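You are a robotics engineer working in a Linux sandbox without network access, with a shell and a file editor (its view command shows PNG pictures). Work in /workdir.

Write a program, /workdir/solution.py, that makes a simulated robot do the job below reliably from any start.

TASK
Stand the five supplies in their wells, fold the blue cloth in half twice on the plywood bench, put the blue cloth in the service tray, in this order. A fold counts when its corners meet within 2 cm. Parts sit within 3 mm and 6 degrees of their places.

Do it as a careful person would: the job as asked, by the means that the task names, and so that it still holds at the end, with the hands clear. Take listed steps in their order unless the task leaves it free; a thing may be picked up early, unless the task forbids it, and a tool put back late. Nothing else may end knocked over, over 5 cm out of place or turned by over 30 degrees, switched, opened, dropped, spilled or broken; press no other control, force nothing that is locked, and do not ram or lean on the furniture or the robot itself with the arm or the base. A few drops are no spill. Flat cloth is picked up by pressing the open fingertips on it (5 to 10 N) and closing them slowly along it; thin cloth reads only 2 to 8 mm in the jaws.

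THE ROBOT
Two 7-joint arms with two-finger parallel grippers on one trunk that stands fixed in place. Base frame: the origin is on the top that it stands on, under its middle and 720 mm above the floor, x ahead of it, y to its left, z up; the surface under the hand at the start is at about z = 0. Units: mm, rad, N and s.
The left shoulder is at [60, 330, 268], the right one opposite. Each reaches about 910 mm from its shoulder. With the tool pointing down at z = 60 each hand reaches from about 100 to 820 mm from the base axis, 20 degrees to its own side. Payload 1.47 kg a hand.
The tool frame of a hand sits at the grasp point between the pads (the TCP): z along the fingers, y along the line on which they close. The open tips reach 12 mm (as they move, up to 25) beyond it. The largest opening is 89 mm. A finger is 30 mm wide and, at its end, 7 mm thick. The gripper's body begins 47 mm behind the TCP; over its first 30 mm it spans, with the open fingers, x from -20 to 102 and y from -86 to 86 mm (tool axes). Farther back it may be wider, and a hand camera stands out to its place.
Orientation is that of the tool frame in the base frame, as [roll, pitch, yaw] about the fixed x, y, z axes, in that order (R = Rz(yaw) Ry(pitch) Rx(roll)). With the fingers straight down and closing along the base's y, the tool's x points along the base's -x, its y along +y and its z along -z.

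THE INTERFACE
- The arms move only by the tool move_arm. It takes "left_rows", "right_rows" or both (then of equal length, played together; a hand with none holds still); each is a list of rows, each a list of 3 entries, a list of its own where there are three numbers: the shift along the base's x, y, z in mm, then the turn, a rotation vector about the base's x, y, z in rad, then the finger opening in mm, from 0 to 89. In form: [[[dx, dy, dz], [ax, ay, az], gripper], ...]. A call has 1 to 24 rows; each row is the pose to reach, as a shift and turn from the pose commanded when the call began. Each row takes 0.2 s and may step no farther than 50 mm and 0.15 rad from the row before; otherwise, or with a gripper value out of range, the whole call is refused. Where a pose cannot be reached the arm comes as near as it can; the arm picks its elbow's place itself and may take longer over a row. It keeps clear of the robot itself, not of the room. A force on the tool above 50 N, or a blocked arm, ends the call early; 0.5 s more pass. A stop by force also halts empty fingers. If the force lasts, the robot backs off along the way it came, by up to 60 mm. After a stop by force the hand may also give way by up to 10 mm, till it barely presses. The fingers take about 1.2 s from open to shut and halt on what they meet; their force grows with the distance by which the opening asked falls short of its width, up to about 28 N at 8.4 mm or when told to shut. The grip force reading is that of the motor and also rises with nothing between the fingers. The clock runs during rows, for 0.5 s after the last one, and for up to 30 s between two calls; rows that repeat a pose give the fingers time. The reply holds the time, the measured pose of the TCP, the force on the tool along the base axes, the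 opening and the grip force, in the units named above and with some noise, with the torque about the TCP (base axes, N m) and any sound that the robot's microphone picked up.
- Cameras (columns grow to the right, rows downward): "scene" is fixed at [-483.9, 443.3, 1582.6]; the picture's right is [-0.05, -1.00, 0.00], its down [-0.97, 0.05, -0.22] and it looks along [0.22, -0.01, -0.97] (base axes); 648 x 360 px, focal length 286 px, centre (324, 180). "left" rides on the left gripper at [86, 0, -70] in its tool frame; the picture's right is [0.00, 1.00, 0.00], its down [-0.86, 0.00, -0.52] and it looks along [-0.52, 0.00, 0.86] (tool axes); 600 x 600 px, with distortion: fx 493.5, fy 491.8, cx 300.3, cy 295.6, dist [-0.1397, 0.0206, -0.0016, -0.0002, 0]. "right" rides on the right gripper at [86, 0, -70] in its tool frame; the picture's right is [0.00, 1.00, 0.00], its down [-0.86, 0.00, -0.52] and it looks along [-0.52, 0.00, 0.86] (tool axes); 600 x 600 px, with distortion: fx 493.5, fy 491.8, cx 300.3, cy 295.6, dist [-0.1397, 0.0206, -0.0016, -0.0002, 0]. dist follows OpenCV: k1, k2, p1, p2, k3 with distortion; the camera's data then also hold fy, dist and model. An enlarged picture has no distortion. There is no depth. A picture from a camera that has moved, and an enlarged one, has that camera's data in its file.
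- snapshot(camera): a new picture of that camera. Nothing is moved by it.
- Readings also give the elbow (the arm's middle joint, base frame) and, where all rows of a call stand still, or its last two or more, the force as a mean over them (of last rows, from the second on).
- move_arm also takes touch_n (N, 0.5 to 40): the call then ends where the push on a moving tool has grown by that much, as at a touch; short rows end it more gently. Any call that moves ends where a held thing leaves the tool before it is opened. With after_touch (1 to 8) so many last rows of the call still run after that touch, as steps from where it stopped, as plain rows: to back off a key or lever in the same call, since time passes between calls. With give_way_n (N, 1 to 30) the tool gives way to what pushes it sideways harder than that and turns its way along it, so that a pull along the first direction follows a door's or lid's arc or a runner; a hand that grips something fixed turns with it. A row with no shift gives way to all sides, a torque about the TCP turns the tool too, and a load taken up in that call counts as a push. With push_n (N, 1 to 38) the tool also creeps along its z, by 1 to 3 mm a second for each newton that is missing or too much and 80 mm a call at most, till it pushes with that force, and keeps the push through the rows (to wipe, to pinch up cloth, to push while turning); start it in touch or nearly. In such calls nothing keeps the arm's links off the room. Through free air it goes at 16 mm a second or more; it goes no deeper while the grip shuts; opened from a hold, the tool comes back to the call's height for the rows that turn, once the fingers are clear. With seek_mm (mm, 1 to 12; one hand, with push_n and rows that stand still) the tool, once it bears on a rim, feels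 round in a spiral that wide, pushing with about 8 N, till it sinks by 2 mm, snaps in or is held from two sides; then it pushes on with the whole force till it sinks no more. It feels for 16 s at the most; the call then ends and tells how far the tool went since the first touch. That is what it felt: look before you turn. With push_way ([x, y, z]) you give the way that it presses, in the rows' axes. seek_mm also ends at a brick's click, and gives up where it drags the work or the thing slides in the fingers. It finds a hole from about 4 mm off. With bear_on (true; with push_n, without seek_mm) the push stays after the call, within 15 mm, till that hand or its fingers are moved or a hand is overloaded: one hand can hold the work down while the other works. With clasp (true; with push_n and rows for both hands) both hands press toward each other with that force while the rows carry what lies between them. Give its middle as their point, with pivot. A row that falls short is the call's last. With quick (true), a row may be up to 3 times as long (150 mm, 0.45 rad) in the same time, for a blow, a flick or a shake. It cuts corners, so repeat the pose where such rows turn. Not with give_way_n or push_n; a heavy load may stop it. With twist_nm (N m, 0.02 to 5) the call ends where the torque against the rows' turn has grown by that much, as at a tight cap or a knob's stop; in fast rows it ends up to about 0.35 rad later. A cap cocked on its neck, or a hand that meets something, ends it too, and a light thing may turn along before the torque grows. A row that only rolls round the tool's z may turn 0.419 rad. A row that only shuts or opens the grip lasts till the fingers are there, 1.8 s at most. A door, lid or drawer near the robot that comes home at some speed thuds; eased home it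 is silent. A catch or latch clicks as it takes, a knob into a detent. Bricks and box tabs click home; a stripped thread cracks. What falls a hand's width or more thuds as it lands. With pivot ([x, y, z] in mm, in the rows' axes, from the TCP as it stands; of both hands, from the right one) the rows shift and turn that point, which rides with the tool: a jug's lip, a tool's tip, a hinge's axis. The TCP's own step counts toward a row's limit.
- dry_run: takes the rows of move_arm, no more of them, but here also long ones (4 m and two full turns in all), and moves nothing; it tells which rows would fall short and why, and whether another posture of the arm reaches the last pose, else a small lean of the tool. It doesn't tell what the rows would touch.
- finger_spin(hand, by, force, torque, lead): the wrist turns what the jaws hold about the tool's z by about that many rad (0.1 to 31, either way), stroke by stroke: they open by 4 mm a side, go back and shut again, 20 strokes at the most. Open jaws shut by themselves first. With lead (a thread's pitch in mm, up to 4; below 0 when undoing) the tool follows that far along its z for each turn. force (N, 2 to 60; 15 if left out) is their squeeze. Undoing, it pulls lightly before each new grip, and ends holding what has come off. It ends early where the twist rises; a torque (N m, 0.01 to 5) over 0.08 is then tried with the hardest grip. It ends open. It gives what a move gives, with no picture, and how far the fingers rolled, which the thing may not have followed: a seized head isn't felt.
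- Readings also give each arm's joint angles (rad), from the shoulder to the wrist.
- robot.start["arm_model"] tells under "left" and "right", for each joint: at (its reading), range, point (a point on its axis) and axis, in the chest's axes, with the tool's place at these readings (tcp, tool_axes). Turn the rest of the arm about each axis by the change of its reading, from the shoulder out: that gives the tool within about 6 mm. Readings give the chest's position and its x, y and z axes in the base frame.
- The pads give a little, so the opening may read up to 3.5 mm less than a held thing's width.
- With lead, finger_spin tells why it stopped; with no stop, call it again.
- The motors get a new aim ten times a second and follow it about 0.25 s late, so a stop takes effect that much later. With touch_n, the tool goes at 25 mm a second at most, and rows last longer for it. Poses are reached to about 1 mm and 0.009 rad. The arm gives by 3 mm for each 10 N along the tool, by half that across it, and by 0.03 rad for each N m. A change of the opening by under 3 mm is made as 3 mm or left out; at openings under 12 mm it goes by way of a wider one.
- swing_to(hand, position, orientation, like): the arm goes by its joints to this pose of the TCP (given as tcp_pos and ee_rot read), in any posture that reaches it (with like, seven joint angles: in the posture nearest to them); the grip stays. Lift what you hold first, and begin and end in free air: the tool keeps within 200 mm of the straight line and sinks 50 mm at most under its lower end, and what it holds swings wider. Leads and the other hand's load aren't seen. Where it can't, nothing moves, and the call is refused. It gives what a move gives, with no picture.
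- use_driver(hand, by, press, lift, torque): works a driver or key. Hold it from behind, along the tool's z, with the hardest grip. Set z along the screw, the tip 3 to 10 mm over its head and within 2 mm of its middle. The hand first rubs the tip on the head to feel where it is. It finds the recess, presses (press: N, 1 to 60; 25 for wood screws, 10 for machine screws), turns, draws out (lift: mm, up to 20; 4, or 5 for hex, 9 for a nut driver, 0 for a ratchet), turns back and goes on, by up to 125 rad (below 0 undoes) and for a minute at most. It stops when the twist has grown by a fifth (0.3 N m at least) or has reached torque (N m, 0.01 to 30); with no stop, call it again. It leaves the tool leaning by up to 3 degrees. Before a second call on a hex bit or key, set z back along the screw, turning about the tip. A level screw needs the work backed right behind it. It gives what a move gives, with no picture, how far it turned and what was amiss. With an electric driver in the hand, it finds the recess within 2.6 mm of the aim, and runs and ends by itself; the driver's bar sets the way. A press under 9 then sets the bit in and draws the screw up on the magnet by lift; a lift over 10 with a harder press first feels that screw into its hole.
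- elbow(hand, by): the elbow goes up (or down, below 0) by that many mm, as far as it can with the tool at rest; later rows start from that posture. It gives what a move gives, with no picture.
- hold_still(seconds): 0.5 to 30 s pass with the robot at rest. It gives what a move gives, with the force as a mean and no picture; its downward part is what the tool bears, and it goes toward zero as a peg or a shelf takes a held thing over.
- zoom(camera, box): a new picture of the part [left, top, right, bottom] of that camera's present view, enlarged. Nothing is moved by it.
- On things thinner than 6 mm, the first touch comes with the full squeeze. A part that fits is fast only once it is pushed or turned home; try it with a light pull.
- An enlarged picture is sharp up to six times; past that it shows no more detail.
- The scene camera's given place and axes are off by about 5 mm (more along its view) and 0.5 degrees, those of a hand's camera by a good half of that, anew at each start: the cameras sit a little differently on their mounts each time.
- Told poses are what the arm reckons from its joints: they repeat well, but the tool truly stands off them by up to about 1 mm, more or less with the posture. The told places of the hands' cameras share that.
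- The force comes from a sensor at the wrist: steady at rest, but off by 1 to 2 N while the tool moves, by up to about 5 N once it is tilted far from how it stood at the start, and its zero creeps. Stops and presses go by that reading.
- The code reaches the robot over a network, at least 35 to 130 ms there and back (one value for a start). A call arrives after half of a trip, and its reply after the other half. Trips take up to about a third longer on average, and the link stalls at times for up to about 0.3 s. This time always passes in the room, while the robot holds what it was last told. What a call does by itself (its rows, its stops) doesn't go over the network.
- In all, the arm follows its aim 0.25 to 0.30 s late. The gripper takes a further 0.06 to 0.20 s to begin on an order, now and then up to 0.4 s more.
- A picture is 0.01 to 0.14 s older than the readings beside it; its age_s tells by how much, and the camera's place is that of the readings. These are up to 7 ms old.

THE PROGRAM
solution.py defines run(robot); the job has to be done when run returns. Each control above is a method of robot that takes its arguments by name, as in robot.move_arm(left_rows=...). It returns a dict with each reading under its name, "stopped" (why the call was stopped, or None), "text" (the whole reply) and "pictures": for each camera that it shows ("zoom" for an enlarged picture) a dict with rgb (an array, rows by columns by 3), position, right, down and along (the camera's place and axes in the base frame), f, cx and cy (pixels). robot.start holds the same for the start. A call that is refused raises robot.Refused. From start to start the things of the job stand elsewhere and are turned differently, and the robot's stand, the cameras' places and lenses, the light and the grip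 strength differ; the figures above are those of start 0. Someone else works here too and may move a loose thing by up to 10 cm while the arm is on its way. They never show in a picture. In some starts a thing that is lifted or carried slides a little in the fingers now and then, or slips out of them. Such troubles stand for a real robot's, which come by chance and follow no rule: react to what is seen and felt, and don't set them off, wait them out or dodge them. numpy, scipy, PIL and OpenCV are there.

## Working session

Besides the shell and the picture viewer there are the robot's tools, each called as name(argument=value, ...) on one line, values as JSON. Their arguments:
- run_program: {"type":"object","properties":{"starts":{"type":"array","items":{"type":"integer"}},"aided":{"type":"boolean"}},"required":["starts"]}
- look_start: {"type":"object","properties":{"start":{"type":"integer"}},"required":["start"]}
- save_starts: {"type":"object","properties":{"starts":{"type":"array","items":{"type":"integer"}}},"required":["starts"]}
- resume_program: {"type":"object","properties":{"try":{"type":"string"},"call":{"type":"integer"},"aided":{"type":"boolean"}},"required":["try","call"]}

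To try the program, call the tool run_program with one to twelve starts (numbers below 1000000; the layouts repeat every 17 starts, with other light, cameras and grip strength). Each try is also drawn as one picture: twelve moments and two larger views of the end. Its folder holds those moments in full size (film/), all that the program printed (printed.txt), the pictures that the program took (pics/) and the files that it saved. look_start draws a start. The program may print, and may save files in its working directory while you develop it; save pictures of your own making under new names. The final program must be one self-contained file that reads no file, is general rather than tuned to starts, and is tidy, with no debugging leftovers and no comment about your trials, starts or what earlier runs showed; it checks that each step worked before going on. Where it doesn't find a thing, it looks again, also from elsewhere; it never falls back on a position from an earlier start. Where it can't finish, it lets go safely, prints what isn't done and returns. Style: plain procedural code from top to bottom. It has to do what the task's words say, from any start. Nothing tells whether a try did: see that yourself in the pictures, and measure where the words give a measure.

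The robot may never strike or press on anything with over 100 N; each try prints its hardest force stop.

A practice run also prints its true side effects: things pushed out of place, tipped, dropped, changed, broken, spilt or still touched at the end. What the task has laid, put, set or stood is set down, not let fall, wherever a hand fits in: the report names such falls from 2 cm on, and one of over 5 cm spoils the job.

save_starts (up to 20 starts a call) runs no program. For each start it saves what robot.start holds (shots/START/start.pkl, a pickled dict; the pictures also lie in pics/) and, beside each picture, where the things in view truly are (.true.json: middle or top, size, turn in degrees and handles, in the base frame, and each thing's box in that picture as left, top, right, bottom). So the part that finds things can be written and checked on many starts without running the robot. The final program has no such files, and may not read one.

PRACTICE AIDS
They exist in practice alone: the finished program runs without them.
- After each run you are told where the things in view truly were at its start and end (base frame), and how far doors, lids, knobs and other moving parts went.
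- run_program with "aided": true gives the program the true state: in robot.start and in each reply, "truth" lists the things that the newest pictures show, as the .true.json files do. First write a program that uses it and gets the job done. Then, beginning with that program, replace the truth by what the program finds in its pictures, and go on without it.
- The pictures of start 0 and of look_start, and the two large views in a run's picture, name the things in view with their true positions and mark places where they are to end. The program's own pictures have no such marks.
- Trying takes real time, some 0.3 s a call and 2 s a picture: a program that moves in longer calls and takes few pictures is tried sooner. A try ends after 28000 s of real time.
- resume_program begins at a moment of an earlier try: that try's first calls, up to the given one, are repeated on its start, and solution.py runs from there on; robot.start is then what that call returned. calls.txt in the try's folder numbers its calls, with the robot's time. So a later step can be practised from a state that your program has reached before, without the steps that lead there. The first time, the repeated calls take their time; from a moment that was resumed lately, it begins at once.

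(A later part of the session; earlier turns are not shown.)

```bash
cd /workdir && cat src/7_fold.py; cat dev/begin.py dev/exp_cloth.py dev/exp_f2.py dev/go.sh /tmp/p0.py dev/dig.sh
```

```text
# ---------------------------------------------------------------- folding the cloth

# By the number of layers: the thickest sound grip.
THICKEST = {1: 6, 2: 8.5, 4: 18}


def holding(hand, at, z, yaw, lean):
    """The pose that has the held cloth at a place; on top of a given lean it leans outward as far as its reach needs."""
    outward = unit(at - shoulder(hand))
    for angle in np.arange(70) * DEG:
        p = make_pose(hand, (*at, z), yaw, lean + outward * angle)
        p[:3] -= axes(p) @ S['hold'][hand]
        p[2] += max(0, 2 - tip_height(p))
        if in_reach(hand, p):
            break
    return p


def about_finger(p, side, width, roll=0.):
    """The pose with another opening, and rolled toward the other finger, that keeps the fingertip on one side where it is."""
    sign = np.sign(axes(p)[:2, 1] @ side)
    tip = p[:3] + axes(p) @ [0, sign * max(p[6], 5) / 2, tip_length(p[6])]
    R = Rot.from_rotvec(axes(p)[:, 0] * -sign * roll).as_matrix() @ axes(p)
    lean, yaw = lean_and_yaw(R)
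    at = tip - R @ [0, sign * max(width, 5) / 2, tip_length(width)]
    return np.array([*at, *lean, p[5] + (yaw - p[5] + np.pi) % (2 * np.pi) - np.pi, width])


def scoop_pose(hand, at, along, least, width):
    """Open fingers across an edge, leaning along it, with their lowest corners on the bench at a place."""
    for lean in np.arange(least, 46, 2) * DEG:
        p = make_pose(hand, (*at, 0), heading(-along), along * lean, width)
        p[:3] -= axes(p) @ [-np.clip(60 * lean, -13, 13), 0, tip_length(width)]
        p[2] -= tip_height(p)
        if in_reach(hand, p):
            break
    return p


def lies_bare(hand, at, inward):
    """Whether the hand's camera sees no cloth on the bench just inside a place on the former edge."""
    s, d = np.meshgrid(np.arange(-8, 9), np.arange(9, 21))
    points = at + s[..., None] * across(inward) + d[..., None] * inward
    picture = take_picture(hand)
    share = np.mean(blueness_of(colours_at(picture, np.dstack([points, np.ones(s.shape)]))) > 0.1)
    note('   note bare', hand, round(share, 2), opening(hand)); true_corners('bare')  #DBG
    keep_marked('bare_' + hand, picture, np.dstack([points, np.ones(s.shape)])[[0, 0, -1, -1], [0, -1, -1, 0]])  #DBG
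    return share < 0.5


def open_out(inward):
    """Lets go of a held edge: the outer fingers move off it, then the hands rise."""
    hands = S['edge grips']
    move({hand: [about_finger(pose(hand), inward, width) for width in (12, 20, 28, 38, 38)] for hand in hands})
    move({hand: [shifted(pose(hand), up=z) for z in (10, 45)] + [backed_off(shifted(pose(hand), up=45), 50)] for hand in hands})


def take_edge(a, b, grips, layers, depth, roll):
    """Scoops up all layers of the edge from corner a to corner b; a grip is a distance from its middle and a least lean along it."""
    along, middle = unit(b - a), (a + b) / 2
    inward, width = -across(along), depth + 5
    places = {hand: middle + along * offset for hand, (offset, _) in grips.items()}
    poses = {hand: scoop_pose(hand, places[hand] + inward * (depth - width / 2), along, least, width) for hand, (_, least) in grips.items()}
    for hand in reversed(poses):
        travel(hand, backed_off(shifted(poses[hand], up=60), 60))
    press_down({hand: about_finger(p, inward, width, roll * DEG) for hand, p in poses.items()}, 7)
    press({hand: [about_finger(pose(hand), inward, w) for w in closing(width)] for hand in poses}, 7)
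    for hand in poses:
        note_hold(hand)
    S['edge grips'] = {hand: ((held_at(hand)[:2] - middle) @ along + np.sign(grips[hand][0]), p[3:5] @ along) for hand, p in poses.items()}
    S['held depth'] = np.mean([(held_at(hand)[:2] - middle) @ inward for hand in poses])
    move({hand: [shifted(pose(hand), inward * by, up) for by, up in ((0, 14), (12, 34))] for hand in poses})
    if all([lies_bare(hand, places[hand], inward) and holds_cloth(hand) and opening(hand) < THICKEST[layers] for hand in poses]):
        return True
    carry_edge([(middle + inward * (S['held depth'] - 2), 6, 0)], heading(along))
    open_out(inward)
    return False


def carry_edge(stops, angle=0., step=40):
    """Takes the held edge through stops (place of the hold's middle, height, degrees that the fingers point outward); False if a hand has lost it."""
    along = way(angle)
    move({hand: [holding(hand, middle + along * offset, z, angle + np.pi, along * lean + across(along) * roll * DEG) for middle, z, roll in stops]
          for hand, (offset, lean) in S['edge grips'].items()}, step=step)
    return all(map(holds_cloth, S['edge grips']))


def land_edge(a, b, sense):
    """Lays the held edge on the one from corner a to corner b, which is in front of it (sense 1) or behind it (-1), and lets go."""
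    ahead = across(unit(b - a)) * sense
    goal = (a + b) / 2 - ahead * S['held depth']
    carry_edge([(goal - ahead * back, z, roll * sense) for back, z, roll in P['landing'][sense]], heading(b - a), 14)
    take_picture('scene'); true_corners('placed')  #DBG
    open_out(-ahead)


def fold_forward(middle, allowed):
    """Hangs the held cloth over the bench's front edge, drags it back onto the bench and lays the held edge on the far one.

    Where more than is allowed is missing of a far corner, the cloth is laid down unfolded."""
    origin = np.array([S['work'][0] + 155 + SIDE / 2, S['edge']])
    seen = [None]
    if (carry_edge([(middle - V * 96, 220, 0), (origin - V * 100, 340, 0)])
            and carry_edge([(origin + V * v, z, 0) for v, z in ((32, 340), (32, 55), (-200, 55), (-297, 135))])
            and carry_edge([(origin - V * 228, 135, 22)], step=30)):
        seen = [corner_ahead(hand, V) for hand in HANDS]
    if None not in seen:
        (a, gap_a), (b, gap_b) = seen
        if max(gap_a, gap_b, abs(size(b - a) - SIDE)) < allowed:
            land_edge(a, b, 1)
            return True
    carry_edge([(origin + [u, v], z, 0) for u, v, z in ((10, -297, 135), (25, -292, 60), (25, -280, 7))], step=25)
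    open_out(V)
    return False


def fold_back(corners):
    """Takes the held front edge of the strip up and over, and lays it on the back edge; False if a hand loses it."""
    b, a, far_a, far_b = corners
    start, goal = (a + b) / 2 - V * S['held depth'], (far_a + far_b) / 2 + V * S['held depth']
    held = carry_edge([(start + (goal - start) * s, z, roll) for s, z, roll in ((0.25, 80, 0), (0.5, 145, -10), (0.56, 138, -22))], heading(b - a), 25)
    seen = [corner_ahead(hand, -V) for hand in HANDS]
    if None not in seen and size(seen[0][0] - far_a) < 30 and size(seen[1][0] - far_b) < 30:
        far_a, far_b = seen[0][0], seen[1][0]
    land_edge(far_a, far_b, -1)
    return held


def slide(corners, goal, turn):
    """Presses on the folded cloth with open fingers, and slides and turns it until its front edge has a heading."""
    middle, angle = corners.mean(0), heading(corners[0] - corners[1] + corners[3] - corners[2])
    p = make_pose('right', (*middle, 14), 180 * DEG + angle - turn / 2 - 45 * DEG * np.sign(turn), (0, 0), 89)
    travel('right', shifted(p, up=90))
    press_down({'right': p}, 4)
    z = pose('right')[2]
    press({'right': [np.array([*(middle + (goal - middle) * [s * s, s]), z, 0, 0, p[5] + (turn - angle) * s, 89]) for s in np.linspace(0, 1, 25)[1:]]}, 4)
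    move({'right': [shifted(pose('right'), up=60)]})


def draw_into_tray(start):
    """Draws the held fold over the tray's right wall and lays it down at the compartment's left."""
    goal = compartment() - U * 58
    way_in = [(start, 40, 0), (goal + U * 215, 78, 0), (goal + U * 150, 72, 0), (goal + U * 70, 42, 0), (goal + U * 10, 20, 0), (goal, FLOOR_Z + 9, 0)]
    carry_edge(way_in, 90 * DEG, 16)
    take_picture('scene'); true_corners('laid')  #DBG
    open_out(U)


def rectangle_at(centre, height, width, depth, tag):
    """Looks down at the folded cloth; gives its corners if it has about a width and a depth, else None."""
    park_left()
    outline = look_at_cloth(centre, height, tag)
    if outline is None:
        return None
    corners = corners_of(outline)
    note('   note sides', tag, sides_of(corners).round(), [round(gap_at(outline, c)) for c in corners], round(area_of(outline)))  #DBG
    return corners if np.all(abs(sides_of(corners) - [width, depth, width, depth]) < 30) else None


def fold_first():
    """Spreads the cloth and folds it in half; gives the corners of the strip, or None."""
    shakes = smoothings = scoops = turns = 0
    while shakes < 5 and scoops < 9:
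        park_left()
        outline = view_of_bench()
        if outline is None:
            return None
        if 'edge' not in S:
            S['edge'] = front_edge()
            S['work'] = np.array([max(S['tray'][0], 345), min(S['edge'], 368)])
        if not lies_spread(outline):
            shake_out(outline, shakes)
            shakes, smoothings = shakes + 1, 0
            continue
        corners = corners_of(outline)
        b, a = corners[:2]
        bent = [corner for corner in (a, b) if gap_at(outline, corner) > 12]
        if bent and smoothings < 1:
            for corner in bent:
                smooth_corner(corner, unit(unit(a + b - 2 * corner) - across(unit(b - a))))
            smoothings += 1
            continue
        depth, roll = ((28, 1.2), (34, 1.5), (40, 1.0))[(scoops - turns) % 3]
        scoops += 1
        if take_edge(a, b, {'left': (26 - size(b - a) / 2, 8), 'right': (size(b - a) / 2 - 40, 0)}, 1, depth, roll):
            if fold_forward((a + b) / 2, 14 + 4 * turns):
                return rectangle_at(np.array([S['work'][0] + 323, S['edge'] - 150]), 420, SIDE, SIDE / 2, 'strip')
            turns, smoothings = turns + 1, 0
    return None


def fold_second(corners):
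    """Turns the strip end-on and folds it in half; gives the corners of the square, or None."""
    goal = S['work'] + [290, -186]
    slide(corners, goal, -90 * DEG)
    for depth, roll in P['second']:
        corners = rectangle_at(goal + V * 20, 440, SIDE / 2, SIDE, 'turned')
        if corners is None:
            break
        b, a = corners[:2]
        if take_edge(a, b, {'left': (-70, 32), 'right': (46, -12)}, 2, depth, roll):
            return rectangle_at(goal + [20, -70], 330, SIDE / 2, SIDE / 2, 'square') if fold_back(corners) else None
    return None


def stow(corners):
    """Turns the square's fold toward the tray and draws it in by that; False if that fails."""
    goal = np.array([S['tray'][0] + 290, compartment()[1]])
    slide(corners, goal, 90 * DEG)
    for depth, roll in P['fourth']:
        corners = rectangle_at(goal, 330, SIDE / 2, SIDE / 2, 'ready')
        if corners is None:
            break
        b, a = corners[1:3]
        if take_edge(a, b, {'right': (0, -16)}, 4, depth, roll):
            draw_into_tray((a + b) / 2 + U * 30)
            travel('right', camera_pose('right', np.array([*(compartment() + [110, 80]), 340]), [*compartment(), 0], np.pi))
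            keep_marked('tray', take_picture('right'), [[0, 0, 0]]); true_corners('tray')  #DBG
            return True
    return False


class Late(Exception): pass
def begin(robot, cap=1e9):
    S.update({'camera error': {}}, robot=robot, reply=robot.start, truth=robot.start.get('truth'), frame=Rot.from_euler('z', -45 * DEG).as_matrix(), hold={},
             grip={h: (89. if robot.start[h + '_gripper_width'] > 85 else 0. if robot.start[h + '_gripper_width'] < 10 else robot.start[h + '_gripper_width']) for h in HANDS})
    take_picture('scene')
    top = [t for t in S['truth'] + (robot.start.get('truth') or []) if t['name'] == 'service tray' and 'top' in t]
    S['tray'] = (np.array(top[0]['top']) @ S['frame'])[:2] - [0, 34] if top else (np.array(truth('service tray')['centre']) @ S['frame'])[:2]
    S['row'] = np.array([S['tray'][0] + 2, S['tray'][1] - 122, 0])
    S['cap'] = cap
_take = take_picture
def take_picture(hand):
    if S['reply']['time'] > S.get('cap', 1e9): raise Late()
    return _take(hand)
def true_calibration(hand='right'):
    """camera error from the true boxes is not known: use the wells, as the real program does"""
    travel('left', make_pose('left', (100, 330, 330), np.pi))
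    calibrate('right', [(200, 260, 450, 250), (120, 100, 280, 350), (200, 200, 280, 180), (50, 110, 280, 110)])


def run(robot):
    begin(robot, 380)
    try:
        true_calibration()
        for attempt in range(3):
            corners = fold_first()
            if corners is not None and fold_second(corners) and stow():
                print('done'); break
    except Late:
        print('late')


def run(robot):
    begin(robot)
    S['edge'] = S['tray'][1] + 248
    S['work'] = np.array([max(S['tray'][0], 345), min(S['edge'], 368)])
    corners = rectangle_at(np.array([S['work'][0] + 323, S['edge'] - 150]), 420, SIDE, SIDE / 2, 'strip')
    corners = fold_second(corners)
    if corners is not None: print(stow(corners))
#!/bin/bash
# go.sh 'python statements changing P'
cd /workdir; (cat /tmp/p0.py; echo "$1") > /tmp/p.py; ./build.sh /tmp/p.py dev/begin.py ${2:-dev/exp_f1.py}
P = {'landing': {1: ((90, 104, 15), (55, 69, 8), (20, 36, 0), (-8, 12, 0), (-8, 7, 0)), -1: ((90, 104, 10), (55, 69, 0), (20, 36, 0), (-6, 14, 0), (-6, 9, 0))},
     'second': ((34, 2.4), (40, 2.4), (34, 3.0), (28, 2.4)), 'fourth': ((38, 4), (44, 4), (38, 5))}
#!/bin/bash
# dig.sh run : digest of the cloth log
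for r in "$@"; do echo "== $r"; grep -E "CLOTH|note|>>|refused" runs/$r/log.txt | grep -vE "CLOTH (${SKIP:-trail|bare})|>> *(The|the) (picture|pictures)" | awk '$1!="CLOTH" {print; next} {k=$2 $3} k!=p {print} {p=k}' | sed 's/, /,/g; s/^ *//; s/^note //; s/^CLOTH/C/' | cut -c1-${W:-135}; done
```

```bash
cd /workdir && ls runs | tail -20 && SKIP=trail dev/dig.sh 072_start8 && ls runs/072_start8 && cat runs/072_start8/printed.txt | head; cat dev/k.py
```

```text
064_start0
065_start0
066_start0
067_start0
068_start0
069_start0
070_start5
071_start0
071_start1
071_start10
071_start15
071_start2
071_start3
071_start4
071_start5
071_start6
071_start7
071_start8
071_start9
072_start8
== 072_start8
C strip 180 [[852,286,3],[528,283,5],[525,286,1],[855,295,1]] [325,6,330,9,327,328] 0.5 18.0
sides strip [337. 166. 342. 165.] [1,5,2,1] 56907
C turned 196 [[742,18,3],[736,344,5],[740,346,1],[751,17,1]] [326,6,330,9,328,328] 0.51 17.0
sides turned [165. 344. 166. 337.] [5,1,2,1] 56907
bare left 0.0 4.4
C bare 212 [[742,20,3],[725,327,45],[730,315,36],[752,18,1]] [311,16,301,10,298,314] 0.44 48.0
bare right 0.0 4.0
ahead left [585.   1.] [583.7   5.6] 0.5
C ahead 215 [[742,20,3],[731,187,150],[738,170,140],[752,18,1]] [223,20,207,10,204,226] 0.26 155.0
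ahead right [753.  16.] [749.   30.1] 3.0
C placed 219 [[761,23,1],[731,69,30],[740,54,12],[759,21,1]] [62,25,40,3,39,63] 0.26 30.0
C square 231 [[762,24,1],[747,21,21],[742,38,12],[760,22,1]] [25,20,26,3,27,24] 0.26 24.0
sides square [175. 170. 175. 172.] [1,2,6,3] 29645
C ready 247 [[742,239,1],[742,225,21],[725,223,13],[745,237,1]] [24,19,26,3,26,23] 0.26 21.0
sides ready [171. 174. 171. 175.] [2,1,3,5] 29674
bare right 0.0 3.2
C bare 260 [[745,240,1],[745,225,21],[730,225,13],[746,238,1]] [25,17,24,2,24,24] 0.21 60.0
C laid 266 [[467,240,7],[462,218,18],[443,220,17],[467,240,5]] [25,18,33,2,33,26] 0.25 37.0
C tray 273 [[468,239,7],[462,218,18],[444,221,16],[467,240,5]] [24,18,32,2,32,26] 0.26 34.0
K01_strip.pkl
K01_strip.png
K02_turned.pkl
K02_turned.png
K03_bare_left.jpg
K03_bare_left.pkl
K04_bare_right.jpg
K04_bare_right.pkl
K05_ahead_left.jpg
K05_ahead_left.pkl
K06_ahead_right.jpg
K06_ahead_right.pkl
K07_square.pkl
K07_square.png
K08_ready.pkl
K08_ready.png
K09_bare_right.jpg
K09_bare_right.pkl
K10_tray.jpg
K10_tray.pkl
calls.txt
film
film.png
log.txt
pics
printed.txt
solution.py
True
import pickle,cv2,numpy as np,glob,sys,os,re
run=os.environ.get('RUN') or sorted(os.listdir('runs'))[-1]
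fs=[f for f in sorted(glob.glob(f'runs/{run}/K*.pkl')) if re.search(sys.argv[1],f)]
n=int(sys.argv[2]) if len(sys.argv)>2 else 3; sz=int(sys.argv[3]) if len(sys.argv)>3 else 600
ims=[]
for f in fs:
    im=cv2.resize(np.ascontiguousarray(pickle.load(open(f,'rb'))['picture']['rgb'][...,::-1]),(sz,sz),interpolation=cv2.INTER_AREA)
    cv2.putText(im,os.path.basename(f)[:-4],(4,14),0,0.5,(0,255,255),1); ims.append(im)
while len(ims)%n: ims.append(ims[0]*0)
cv2.imwrite('/tmp/m.png',np.vstack([np.hstack(ims[i:i+n]) for i in range(0,len(ims),n)]))
```

```bash
cd /workdir && cat src/2_tray.py src/3_see_supplies.py src/4_supplies.py src/9_main.py
```

```text
# ---------------------------------------------------------------- the tray and its wells

# Diameter, height, diameter of the cap, colours of body and cap, and the well's place along the row.
SUPPLIES = {
    'contact spray can': (38, 100, 35.4, 'red', 'red', 94.5),
    'flux bottle': (32, 70, 17.4, 'yellow', 'dark', 44.5),
    'solder tube': (24, 70, 22.0, 'green', 'dark', 0.5),
    'glue tube': (20, 60, 18.4, 'orange', 'dark', -39.5),
    'paste jar': (44, 48, 40.6, 'cream', 'dark', -91.5)}
WELL_AT = np.array([supply[5] for supply in SUPPLIES.values()])
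RIM_RADIUS = np.array([supply[0] / 2 + 4.8 for supply in SUPPLIES.values()])
RIM_Z, FLOOR_Z, WALL_Z, MAT_Z = 24, 4, 30, 12
TRAY_HALF, COMPARTMENT_HALF = np.array([122, 156]), 117


def rim_scores(top):
    """For each well, how much the surroundings of each pixel look like its bright rim."""
    bright = np.log(cv2.GaussianBlur(top.max(2), (0, 0), 0.7) + 20)
    ridges = cv2.morphologyEx(bright, cv2.MORPH_TOPHAT, disc(9)).clip(0, 0.3)
    r = np.hypot(*np.mgrid[-34:35, -34:35])
    scores = []
    for radius in RIM_RADIUS - 1.8:
        on, off = abs(r - radius) < 1.6, abs(abs(r - radius) - 4.5) < 1.5
        scores.append(cv2.filter2D(ridges, -1, on / on.sum() - off / off.sum()))
    return scores


def rough_wells(picture, low, high):
    """The centres of the row of wells to a millimetre or two, or None."""
    scores = rim_scores(top_view(picture, low, high, RIM_Z))
    ends = []
    for score in (scores[0], scores[-1]):
        rows, columns = np.nonzero((score == cv2.dilate(score, disc(9))) & (score > 0.02))
        ends.append(np.column_stack([columns, rows])[np.argsort(-score[rows, columns])[:60]])
    scores = [cv2.dilate(score, disc(5)) for score in scores]
    shares = (WELL_AT[:, None] - WELL_AT[0]) / (WELL_AT[-1] - WELL_AT[0])
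    rows = [a + (b - a) * shares for a in ends[0] for b in ends[1] if abs(size(b - a) - np.ptp(WELL_AT)) < 9]
    totals = [sum(score[round(y), round(x)] for score, (x, y) in zip(scores, row)) for row in rows]
    note('   row score', max(totals, default=0))  #DBG
    return rows[np.argmax(totals)] + low if rows and max(totals) > 0.5 else None


def rim_centre(picture, centre, radius):
    """The centre of a well from the outer edge of its rim, or None where too little of that is seen."""
    rays = way(np.arange(0, 360, 6) * DEG).T
    for reach in (2.6, 1.6):
        steps = np.arange(-reach, reach + 0.01, 0.1)
        inner, outer = [colours_at(picture, np.dstack([centre + rays[:, None] * (radius + steps + d)[:, None],
                                                       np.full((len(rays), len(steps)), RIM_Z)])) for d in (-0.6, 0.6)]
        contrast = cv2.GaussianBlur(np.linalg.norm(outer - inner, axis=2), (7, 1), 0)
        edge = steps[contrast.argmax(1)]
        fit = least_squares(lambda x: np.r_[rays @ x[:2] + x[2] - edge, x[2]], np.zeros(3), loss='cauchy', f_scale=0.2)
        centre = centre + fit.x[:2]
    return centre if np.mean((abs(fit.fun[:-1]) < 0.4) & (contrast.max(1) > 12)) > 0.7 else None


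def wells_in(picture, low, high):
    """The centres of the wells that a picture shows well, by their number."""
    rough = rough_wells(picture, low, high)
    centres = [] if rough is None else [rim_centre(picture, *well) for well in zip(rough, RIM_RADIUS)]
    return {k: centre for k, centre in enumerate(centres) if centre is not None}


def row_of(place):
    """The centres of the wells for a place [u, v, turn] of the row."""
    return place[:2] + np.outer(WELL_AT, way(place[2]))


def place_of(wells):
    """The place of the row that fits the centres of two or more wells."""
    numbers, centres = list(wells), np.array(list(wells.values()))
    along = unit((WELL_AT[numbers] - WELL_AT[numbers].mean()) @ centres)
    return np.array([*(centres.mean(0) - along * WELL_AT[numbers].mean()), heading(along)])


def set_row(place):
    S['row'], S['tray'] = place, place[:2] + across(way(place[2])) * 122 - way(place[2]) * 2


def find_tray():
    """Looks for the wells and sets the bench frame by their row; gives the picture that showed them."""
    for at in ((240, -40), (330, -220), (380, 60), (200, 150)):
        outward = heading(np.subtract(at, shoulder('left')))
        travel('left', camera_pose('left', np.array([*at, 560.]), [*at, 0], outward + 210 * DEG))
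        picture = take_picture('left')
        wells = wells_in(picture, np.subtract(at, 420), np.add(at, 420))
        if len(wells) >= 3:
            place = place_of(wells)
            S['frame'] = Rot.from_euler('z', place[2]).as_matrix()
            set_row(np.array([*(place[:2] @ S['frame'][:2, :2]), 0]))
            picture = in_frame(picture, S['frame'])
            S['grey'] = np.median(top_view(picture, S['tray'] - [90, 50], S['tray'] + [90, 120], FLOOR_Z), (0, 1))
            return picture
    return None


def camera_error(pictures):
    """The error of a camera's told place, and the row's place, from views of the wells from several sides."""
    seen = [(picture, k, project(picture, [*centre, RIM_Z])) for picture in pictures
            for k, centre in wells_in(picture, np.round(S['row'][:2]) - 170, np.round(S['row'][:2]) + 170).items()]

    def misfit(x):
        wells = np.column_stack([row_of(x[6:]), np.full(5, RIM_Z)])
        errors = [(project(corrected(picture, x[:6]), wells[k]) - pixel) * size(picture['position'] - wells[k]) / picture['f']
                  for picture, k, pixel in seen]
        return np.r_[np.ravel(errors) / 0.8, x[:3] / 2.5, x[3:6] / 0.004]
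    fit = least_squares(misfit, np.r_[np.zeros(6), S['row']], x_scale='jac', loss='soft_l1', f_scale=2)
    note('   camera', len(seen), np.round(fit.x[:3], 1).tolist(), np.round(fit.x[3:6] / DEG, 2).tolist(), np.round(fit.x[6:] * [1, 1, 1 / DEG], 2).tolist(), round(np.std(fit.fun[:-6]) * 0.8, 2))  #DBG
    return fit.x[:6], fit.x[6:], len(seen)


def calibrate(hand, views, pictures=()):
    """Finds how a hand's camera truly sits; each view is the camera's offset from the row, its height and a yaw."""
    pictures, middle = list(pictures), S['row'][:2]
    for u, v, z, yaw in views:
        travel(hand, camera_pose(hand, np.array([*(middle + [u, v]), z]), [*middle, RIM_Z], yaw * DEG))
        pictures.append(take_picture(hand))
        keep('cal', picture=pictures[-1], hand=hand, pose=pose(hand))  #DBG
    S['camera error'][hand], place, count = camera_error(pictures)
    if hand == 'left':
        set_row(place)
    return count >= 8


# ---------------------------------------------------------------- seeing the supplies
# A supply's place is [u, v, z of its middle, tilt of its cap toward u, toward v].

# Logarithms of red and of blue over green, against the tray's grey, and how far each may stray.
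COLOURS = {
    'red': (0.85, -0.15, 0.35, 0.17), 'yellow': (0.15, -1.2, 0.15, 0.42), 'green': (-0.6, -0.6, 0.2, 0.2),
    'orange': (0.55, -0.78, 0.17, 0.26), 'cream': (0.05, -0.18, 0.1, 0.14), 'dark': (0.04, -0.02, 0.1, 0.1)}


def with_tones(picture):
    """The picture with maps of how much each pixel has of each colour, and of where the fingers leave it clear."""
    logs = np.log((cv2.GaussianBlur(picture['rgb'].astype(np.float32), (0, 0), 0.6) + 4) / (S['grey'] + 4)).astype(np.float32)
    a, b, light = logs[..., 0] - logs[..., 1], logs[..., 2] - logs[..., 1], logs.max(2)
    tones = {name: np.exp(-0.5 * (((a - c[0]) / c[2])**2 + ((b - c[1]) / c[3])**2)) for name, c in COLOURS.items()}
    tones['cream'] *= np.clip(light * 2.5 + 2.2, 0, 1)
    tones['dark'] *= np.clip(0.6 - light * 2, 0, 1)
    y, x = np.indices(light.shape)
    clear = ~((y > picture['cy'] + 85) & (abs(x - picture['cx']) > 160))
    return dict(picture, logs=logs, tones=tones, clear=clear.astype(np.float32))


def standing(name, at, rest=FLOOR_Z):
    return np.array([at[0], at[1], rest + SUPPLIES[name][1] / 2, 0, 0])


def lying(name, at, direction, rest=FLOOR_Z):
    return np.array([at[0], at[1], rest + SUPPLIES[name][0] / 2, *(unit(direction) * np.pi / 2)])


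def stands(place):
    return size(place[3:]) < np.pi / 4


def foot_and_axis(name, places):
    """The middle of a supply's bottom and the direction from there to its cap, for one place or many."""
    tilt = np.linalg.norm(places[..., 3:], axis=-1, keepdims=True)
    axis = np.concatenate([places[..., 3:] * np.sinc(tilt / np.pi), np.cos(tilt)], -1)
    return places[..., :3] - axis * SUPPLIES[name][1] / 2, axis


def half_height(name, places):
    tilt = np.linalg.norm(places[..., 3:], axis=-1)
    return (SUPPLIES[name][1] * abs(np.cos(tilt)) + SUPPLIES[name][0] * np.sin(tilt)) / 2


def both_ways(name, place):
    """A place and, for a lying supply, the one with its ends swapped about its label."""
    shift = foot_and_axis(name, place)[1] * SUPPLIES[name][1] * 0.07
    return [place] if stands(place) else [place, np.array([*(place[:3] + shift * [1, 1, 0]), *-place[3:]])]


def likeness(picture, name, places, blur):
    """How well a picture shows a supply at each of many places: by its colours and, with a blur, its edges."""
    diameter, height, cap_diameter, body, cap, _ = SUPPLIES[name]
    foot, axis = foot_and_axis(name, places)
    sight = picture['position'] - foot - axis * height * 0.7
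    sight /= np.linalg.norm(sight, axis=1, keepdims=True)
    facing = np.sum(sight * axis, 1, keepdims=True)
    side = np.sqrt(1.0001 - facing**2)
    near = (sight - axis * facing) / side
    aside = np.cross(axis, near)

    def pixels(level, width, angle):
        level, width, angle = [np.ravel(x)[:, None] for x in np.broadcast_arrays(level, width, angle)]
        return project(picture, foot[:, None] + axis[:, None] * level * height
                       + (near[:, None] * np.cos(angle) + aside[:, None] * np.sin(angle)) * width / 2)

    def mean(values, at):
        clear = sample(picture['clear'], at)
        return np.mean(values * clear + 0.25 * (1 - clear), 1, keepdims=True)

    def colour(tone, *points):
        at = pixels(*points)
        return mean(sample(picture['tones'][tone], at), at)

    def edge(level, width, angle, step):
        at = pixels(level, width, angle)
        along = pixels(np.add(level, step[0]), width, np.add(angle, step[1])) - at
        normal = along[..., ::-1] * [1, -1] * blur / (np.linalg.norm(along, axis=2, keepdims=True) + 1e-9)
        contrast = np.linalg.norm(sample(picture['logs'], at + normal) - sample(picture['logs'], at - normal), axis=2)
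        return mean(contrast / (contrast + 0.3), at)

    fan = np.linspace(-0.7, 0.7, 3 if blur else 1) if blur else 0
    around, top = np.arange(8) * np.pi / 4, np.clip(facing, 0, 1)
    parts = [(side * 1.5, colour(body, [[0.12], [0.28]], diameter, fan)), (side, colour('cream', [[0.45], [0.62]], diameter, fan)),
             (side * 0.5, colour(cap, 0.9, cap_diameter, fan)), (top, colour(cap, 1, cap_diameter * 0.65, around[::1 if blur else 4]))]
    if blur:
        front, flanks = np.linspace(-1.2, 1.2, 7), [-np.pi / 2, np.pi / 2]
        parts += [(side * 1.5, edge(np.linspace(0.06, 0.74, 7)[:, None], diameter, flanks, (0.01, 0))),
                  (side * 0.5, edge([[0.85], [0.94]], cap_diameter, flanks, (0.01, 0))),
                  (side * 1.5, edge([[0.38], [0.69]], diameter, front, (0, 0.02))),
                  (0.7, edge(0.785, cap_diameter, front, (0, 0.02))),
                  (0.7, edge(1, cap_diameter - 1.5, front, (0, 0.02))),
                  (top * 1.5, edge(1, cap_diameter - 1.5, front + np.pi, (0, 0.02)))]
    missing = side * np.clip(1 - np.minimum(parts[0][1], parts[1][1]) / 0.3, 0, 1)
    return (sum(weight * value for weight, value in parts) / sum(weight for weight, _ in parts) * (1 - 0.5 * missing))[:, 0]


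def agreement(pictures, name, places, blur):
    """The likeness in the two pictures that show each place best."""
    return np.sort([likeness(picture, name, places, blur) for picture in pictures], 0)[-2:].mean(0)


def refine(pictures, name, places, stages, free=False):
    """Climbs from several places to the best fit; each stage is a step in millimetres and a blur in pixels.

    The supply slides and turns on what it rests on; if free, it also rises and tilts."""
    moves = np.stack(np.meshgrid(*[[0, -1, 1]] * (5 if free else 3)), -1).reshape(3**(5 if free else 3), -1)
    places = np.array(places)
    for step, blur in stages:
        if free:
            tried = places[:, None] + moves * step * [1, 1, 1, 0.035, 0.035]
        else:
            tilt = (places[:, 3:4] + 1j * places[:, 4:]) * np.exp(0.035j * step * moves[:, 2])
            tried = np.dstack([places[:, None, :3] + moves * [step, step, 0], tilt.real, tilt.imag])
        scores = agreement(pictures, name, tried.reshape(-1, 5), blur).reshape(len(places), -1)
        scores -= abs(tried[..., 2] - half_height(name, tried) - WALL_Z / 2) > WALL_Z / 2 + 4
        order = np.argsort(-scores.max(1))[:max(3, len(places) * 2 // 3)]
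        places, best = tried[order, scores.argmax(1)[order]], scores.max()
    return places[0], best


def search(pictures, name):
    """A supply's likeliest place on the bench, and how well it fits there."""
    low, high, starts = (-220, -140), S['tray'] + [250, 270], []
    for step, shapes in ((5, [standing(name, (0, 0))]), (8, [lying(name, (0, 0), way(k * np.pi / 8)) for k in range(16)])):
        grid = np.stack(np.meshgrid(np.arange(low[0], high[0], step), np.arange(low[1], high[1], step), 2, 0, 0), -1).reshape(-1, 5)
        grid = grid[np.linalg.norm(grid, axis=1) > MAST_RADIUS]
        scores = np.concatenate([agreement(pictures, name, grid + shape, 0) for shape in shapes])
        places = np.vstack([grid + shape for shape in shapes])[np.argsort(-scores)[:1500]]
        scores = agreement(pictures, name, places, 4)
        for _ in range(4):
            place = places[np.argmax(scores)]
            scores[np.linalg.norm(places[:, :2] - place[:2], axis=1) < 12] = 0
            in_tray = np.all(abs(place[:2] - S['tray']) < TRAY_HALF)
            for rest in [FLOOR_Z] if in_tray else [0, MAT_Z]:
                starts += both_ways(name, place + [0, 0, rest - FLOOR_Z - 2, 0, 0])
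    stages = [(3, 3)] * 3 + [(1.5, 2)] * 3 + [(0.7, 1.2)] * 3
    flat, score = refine(pictures, name, starts, stages)
    if score < 0.62:
        tilted, better = refine(pictures, name, [flat] + starts, [(4, 4)] * 3 + stages, True)
        if better > score + 0.08:
            return tilted, better
    return flat, score


def survey(names, turn):
    """Looks over the bench from four sides, a little differently each turn; gives the places of the named supplies."""
    tray, pictures = S['tray'], []
    for at, target in (((110, 430, 400), (90, 150)), ((230, 160, 500), (90, 160)),
                       ((*(tray + [90, 60]), 380), tray - [110, 0]), ((*(tray + [10, 250]), 380), tray)):
        at = np.add(at, [*way(turn * 2.1) * 40 * min(turn, 1), 0])
        travel('left', camera_pose('left', at, [*target, 0], heading(target - at[:2])))
        pictures.append(with_tones(take_picture('left')))
< truncated lines 281-315 >
... return S['tray'] + across(way(S['row'][2])) * 34


def squared(axis):
    """The nearest upright or level direction."""
    return UP if axis[2] > np.cos(np.pi / 4) else unit(axis * [1, 1, 0])


def grasp_pose(name, place, yaw, lean, along=0):
    """Open fingers round the top of a standing supply, or round a lying one at a distance from its middle."""
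    diameter, height = SUPPLIES[name][:2]
    foot, axis = foot_and_axis(name, place)
    level = height - min(height - 35, 21) if stands(place) else height * 0.45 + along
    R = turning(squared(axis), axis) @ axes([0, 0, 0, *lean, yaw])
    p = backed_off(pose_with('left', foot + axis * level, R, diameter), tip_length(diameter) - 12)
    return shifted(p, up=max(0, place[2] - half_height(name, place) + 2.5 - tip_height(p)), grip=diameter + 18)


def clearance(p, others, load=()):
    """How far the fingers, the gripper's body and points of its load stay from the tray's walls and the other supplies."""
    fingers = [[x, side * (p[6] / 2 + y), z] for x in (-15, 0, 15) for side in (-1, 1) for y, z in ((0, 24), (7, 24), (11, 0), (20, -25))]
    body = [[x, y, -47] for x in (-37, 0, 37) for y in (-75, -50, -25, 0, 25, 50, 75)] + [[70, 0, -47], [102, 0, -47]]
    points = p[:3] + np.array([*fingers, *body, *load]) @ axes(p).T
    inside = abs(p[:2] - compartment()).max() < COMPARTMENT_HALF
    aside = COMPARTMENT_HALF - abs(points[:, :2] - compartment()).max(1) if inside else (abs(points[:, :2] - S['tray']) - TRAY_HALF).max(1)
    gaps = [np.maximum(aside, points[:, 2] - np.where(inside | (points[:, 1] > S['row'][1] + 30), WALL_Z, RIM_Z))]
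    for name, place in others.items():
        foot, axis = foot_and_axis(name, place)
        level = (points - foot) @ axis
        out = np.linalg.norm(points - foot - np.outer(level, axis), axis=1) - SUPPLIES[name][0] / 2
        gaps.append(np.max([out, -level, level - SUPPLIES[name][1]], 0))
    return min(np.min(gaps), 18)


def choose_grasp(name, place, grips, others):
    """Brings the hand near a supply for the plainest grip (yaw, lean, distance from the middle) that is clear and in reach.

    Each further try at a supply favours another yaw and strays more from the plainest grip."""
    tries = S['tries'][name]
    favoured = heading(place[:2] - shoulder('left')) + np.pi + (0, -0.8, 0.8, -1.4, 1.4)[tries % 5]
    poses = [grasp_pose(name, place, *grip) for grip in grips]
    gaps = [clearance(p, others) for p in poses]
    costs = [abs(p[5] - favoured) + 3 * size(p[3:5]) + max(grip[2] / 40, -grip[2] / 15) - min(gap, 12) / 3 + np.random.rand() * tries / 3
             for p, grip, gap in zip(poses, grips, gaps)]
    for k in np.argsort(costs)[:150]:
        if gaps[k] < -3 or 'no clear posture' in rehearse('left', [poses[k]]):
            continue
        approach = [backed_off(poses[k], distance) for distance in (100, 100, 75, 48, *range(44, -5, -4))]
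        if swing('left', raised(approach[0], 200)) and reachable('left', approach) and move({'left': approach[:2]}):
            return grips[k]
    return None


def holds(name):
    return -5 < opening('left') - SUPPLIES[name][0] < 3


def release(name):
    p = shifted(pose('left'), grip=min(SUPPLIES[name][0] + 14, 89))
    move({'left': [p]})
    move({'left': [backed_off(p, 45), raised(backed_off(p, 60), 150)]}, step=30)


def pick_up(name, place, grips, others):
    """Takes hold of a supply, and takes note of how it sits in the fingers."""
    grip = choose_grasp(name, place, grips, others)
    seen = None if grip is None else look_closely(name, place)
    if seen is None:
        return False
    turn = 0 if stands(place) else heading(seen[3:]) - heading(place[3:])
    p = grasp_pose(name, seen, grip[0] + turn, size(grip[1]) * way(heading(grip[1]) + turn), grip[2])
    move({'left': [backed_off(p, 48)]})
    move({'left': [backed_off(p, 12), p]}, step=5, touch_n=5)
    reached, (foot, axis) = pose('left'), foot_and_axis(name, seen)
    S['foot'], S['axis'] = (foot - reached[:3]) @ axes(reached), axis @ axes(reached)
    if size(reached[:3] - p[:3]) < 9:
        move({'left': [shifted(reached, grip=SUPPLIES[name][0] - 12)]})
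        if holds(name):
            return True
    release(name)
    return False


def held_axis():
    return axes(pose('left')) @ S['axis']


def held_pose(foot, axis, turn=0):
    """The pose that tips the held supply's axis into a direction, turns it about the vertical and has its bottom at a place."""
    R = Rot.from_euler('z', turn).as_matrix() @ turning(held_axis(), axis) @ axes(pose('left'))
    return pose_with('left', foot - R @ S['foot'], R)


def lower(by, force=4):
    """Lowers the left hand till it touches something; False if the arm can't go that way."""
    move({'left': [shifted(pose('left'), up=-by)]}, step=2.5, touch_n=force)
    return 'short by' not in S['reply']['text']


def set_down(name):
    """Lowers the held supply till it rests, moving toward the tray's middle if the arm can't; then lets go."""
    for _ in range(3):
        p = pose('left')
        if not holds(name) or lower(p[2] + axes(p)[2] @ S['foot'] + 2):
            break
        p = shifted(pose('left'), up=15)
        move({'left': [p, shifted(p, unit(compartment() - p[:2]) * 40)]})
    release(name)


def carry(name, goal, others, onward=()):
    """Carries the held supply, no higher than its way needs, to a pose from which the onward ones are in reach."""
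    (diameter, height), start = SUPPLIES[name][:2], pose('left')
    rim = np.column_stack([way(np.arange(8) * np.pi / 4).T * diameter / 2, np.zeros(8)]) @ turning(UP, S['axis']).T
    load = np.vstack([S['foot'] + S['axis'] * level + rim for level in np.linspace(0, height, 5)])

    def path(lift):
        high = shifted(start, up=lift)
        return [high, shifted(high, (goal[:2] - start[:2]) * 0.3), raised(goal, high[2]), goal]

    def room(lift):
        return min(clearance(p, others, load) for a, b in zip(path(lift), path(lift)[1:3]) for p in np.linspace(a, b, 16))
    high, *rest = path(max(range(30, 160, 10), key=lambda lift: room(lift) - lift / 25))
    move({'left': [shifted(start, up=12), high]}, step=25)
    if holds(name) and not reachable('left', [*np.linspace(rest[0], rest[1], 12), goal, *onward]):
        move({'left': [shifted(high, up=50)]}, step=25)
        if not holds(name) or not swing('left', raised(goal, high[2] + 50)):
            return False
        rest = [goal]
    return holds(name) and move({'left': rest}, step=25) and holds(name)


def free_lane(others):
    """The place in the compartment where a lying supply has the most room to be taken at a slant."""
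    def room(spot):
        lane = np.linspace(spot - V * 50, spot + V * 130, 10)
        return min([np.linalg.norm(lane - place[:2], axis=1).min() for place in others.values() if place[1] > S['row'][1] + 20] + [90])
    return max((compartment() + [u, -30] for u in (0, -50, 50)), key=room)


def roll_aside(name, place, others):
    """Rolls a lying supply a little away from what it lies against, by three light strokes of the shut fingers."""
    def room(side):
        return clearance(grasp_pose(name, place + [*side * 27, 0, 0, 0], heading(place[3:]), (0, 0)), others) + side @ unit(compartment() - place[:2])
    side = max((across(unit(place[3:])) * sign for sign in (1, -1)), key=room)
    for yaw in heading(place[3:]) + np.array([0, np.pi]):
        above = make_pose('left', (*(place[:2] - side * 3), top_of(name, place) + tip_length(0) + 8), yaw, grip=0)
        if move({'left': [shifted(pose('left'), grip=0)]}) and swing('left', raised(above, 200)) and reachable('left', [above]):
            for stroke in range(3):
                move({'left': [shifted(above, side * 9 * stroke)] * 2})
                lower(16, 1.5)
                p = pose('left')
                move({'left': [p, p, p, shifted(p, side * 18)]}, step=3, push_n=4)
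                move({'left': [shifted(pose('left'), up=12)]})
            move({'left': [raised(pose('left'), 150)]})
            break
    return None


def lay_in_tray(name, place, others):
    """Moves a lying supply to the compartment, its cap toward the front; gives the place where it was left, or None."""
    (diameter, height), along = SUPPLIES[name][:2], unit(place[3:])
    grips = [(heading(along) + turn, (along * a + across(along) * b) * DEG, s)
             for turn in (0, np.pi) for a in (0, -15, 15, -30, 30) for b in (0, -14, 14) for s in np.array([0, 0.2, -0.2, -0.33]) * height]
    if max(clearance(grasp_pose(name, place, *grip), others) for grip in grips) < -1 or S['tries'][name] % 6 == 5:
        return roll_aside(name, place, others)
    if not pick_up(name, place, grips, others):
        return None
    spot, axis = free_lane(others), squared(held_axis())
    for direction in (V, unit(axis[:2])):
        goal = held_pose((*(spot - direction * height / 2), FLOOR_Z + diameter / 2 + 16), axis, heading(direction) - heading(axis))
        if 'no clear posture' not in rehearse('left', [raised(goal, 130)]):
            break
    carried = carry(name, goal, others)
    set_down(name)
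    return lying(name, spot, direction) if carried else None


def slanted_grip(place):
    return heading(place[3:]), unit(place[3:]) * -54 * DEG, 0


def can_be_stood_up(name, place, others):
    return (np.all(abs(place[:2] - compartment() + V * 30) < [70, 30]) and size(place[3:] - V * np.pi / 2) < 0.6
            and clearance(grasp_pose(name, place, *slanted_grip(place)), others) > 2)


def stand_up(name, place, others):
    """Takes a supply that lies in the compartment at a slant and tips it upright; gives the place where it was left, or None."""
    if not pick_up(name, place, [slanted_grip(place)], others):
        return None
    spot = np.array([place[0], compartment()[1] + 55])
    path = [shifted(pose('left'), up=45), held_pose((*spot, 60), UP), held_pose((*spot, FLOOR_Z + 16), UP)]
    carried = move({'left': path}, step=30) and holds(name)
    set_down(name)
    return standing(name, spot) if carried else None


def well_grip(name):
    """The yaw and slant that keep the hand off the right arm's pedestal at a well, and that well within reach."""
    well = well_of(name)
    if size(well - shoulder('right')) < 205:
        return 212 * DEG, 8 * DEG
    return np.pi, -size(leaning('left', (*well, SUPPLIES[name][1] + 40), [0, 0, 12], np.pi, U)[3:5])


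def put_in_well(name, place, others):
    """Takes a standing supply and lowers it into its well; gives the place where it was left, or None."""
    well, (yaw, slant) = well_of(name), well_grip(name)
    if not pick_up(name, place, [(angle, way(angle) * slant, 0) for angle in np.arange(0, 360, 12) * DEG], others):
        return None
    hover = held_pose((*well, RIM_Z + 14), UP, yaw - pose('left')[5])
    seat, before = shifted(hover, up=FLOOR_Z - RIM_Z - 14), shifted(hover, V * 65, 10)
    if not carry(name, before, others, [hover, seat]):
        set_down(name)
        return None
    if move({'left': [hover, hover]}, step=5, touch_n=6) and lower(hover[2] - seat[2] + 4, 6):
        gap = pose('left')[2] - seat[2]
        note('   gap', round(gap, 1))  #DBG
        if gap > 5 and holds(name):
            move({'left': [pose('left')] * 3}, push_n=10, seek_mm=6, push_way=[0, 0, -1])
            note('   gap after seek', round(pose('left')[2] - seat[2], 1))  #DBG
        if pose('left')[2] - seat[2] < max(7, gap - 14) or not holds(name):
            release(name)
            return standing(name, well)
    spot, p = free_lane(others) + V * 50, raised(pose('left'), hover[2] + 15)
    move({'left': [p]})
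    move({'left': [shifted(p, spot - p[:2])]}, step=30)
    set_down(name)
    return None


def check_wells(names):
    """Looks at the row of wells and takes note of where it is now; gives those of the names that stand in their wells."""
    middle = S['row'][:2]
    travel('left', camera_pose('left', np.array([*(middle + V * 130), 290]), [*middle, RIM_Z], 270 * DEG))
    picture = take_picture('left')
    keep('wells', picture=picture, grey=S['grey'])  #DBG
    centres = wells_in(picture, np.round(middle) - 230, np.round(middle) + 230)
    if len(centres) > 1:
        set_row(place_of(centres))
    picture, stages = with_tones(picture), [(2.5, 5)] * 2 + [(1.2, 3)] * 2 + [(0.4, 1.3)] * 3
    fits = {name: refine([picture], name, [standing(name, well_of(name))], stages) for name in names}
    note('   wells', list(centres), S['row'] * [1, 1, 1 / DEG], [(name[:4], round(size(place[:2] - well_of(name)), 1), round(score, 2)) for name, (place, score) in fits.items()])  #DBG
    return [name for name, (place, score) in fits.items() if score > 0.42 and is_in_well(name, place)]


def urgency(name, place):
    """Standing supplies go first, the tallest before the others; then those that lie in the tray."""
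    return top_of(name, place) + 100 * stands(place) + 50 * np.all(abs(place[:2] - S['tray']) < TRAY_HALF)


def stand_supplies():
    """Brings every supply to its well; gives the names of those that aren't there."""
    done, places, surveys, S['tries'] = [], {}, 0, dict.fromkeys(SUPPLIES, 0)
    for _ in range(80):
        if len(done) == len(SUPPLIES) or surveys > 20:
            break
        waiting = [name for name in places if name not in done]
        if not waiting:
            places = {name: standing(name, well_of(name)) for name in done}
            places.update(survey([name for name in SUPPLIES if name not in done], surveys))
            done = [name for name in places if is_in_well(name, places[name])]
            surveys += 1
            continue
        name = max(waiting, key=lambda n: urgency(n, places[n]) - 200 * (S['tries'][n] // 3))
        place = places.pop(name)
        note('== ', name, place, round(S['reply']['time']))  #DBG
        step = put_in_well if stands(place) else stand_up if can_be_stood_up(name, place, places) else lay_in_tray
        place = step(name, place, places)
        S['tries'][name] += place is None or step is lay_in_tray
        if place is None:
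            places = {}
        elif is_in_well(name, place):
            seen = check_wells(done + [name])
            places = {**places, name: place} if len(seen) > len(done) else {}
            done = seen
        else:
            places[name] = place
    return [name for name in SUPPLIES if name not in done]


def begin(robot):
    S.update(robot=robot, reply=robot.start, truth=robot.start.get('truth'), frame=Rot.from_euler('z', -45 * DEG).as_matrix(), hold={},
             grip={h: (89. if robot.start[h + '_gripper_width'] > 85 else 0. if robot.start[h + '_gripper_width'] < 10 else robot.start[h + '_gripper_width']) for h in HANDS})
    take_picture('scene')
    S['tray'] = (np.array(truth('service tray')['centre']) @ S['frame'])[:2]


def run(robot):
    begin(robot)
    middles = spread_cloth()
    if middles:
        fold_once(*middles)
    print('flat' if middles else 'not flat', round(S['reply']['time']))
```

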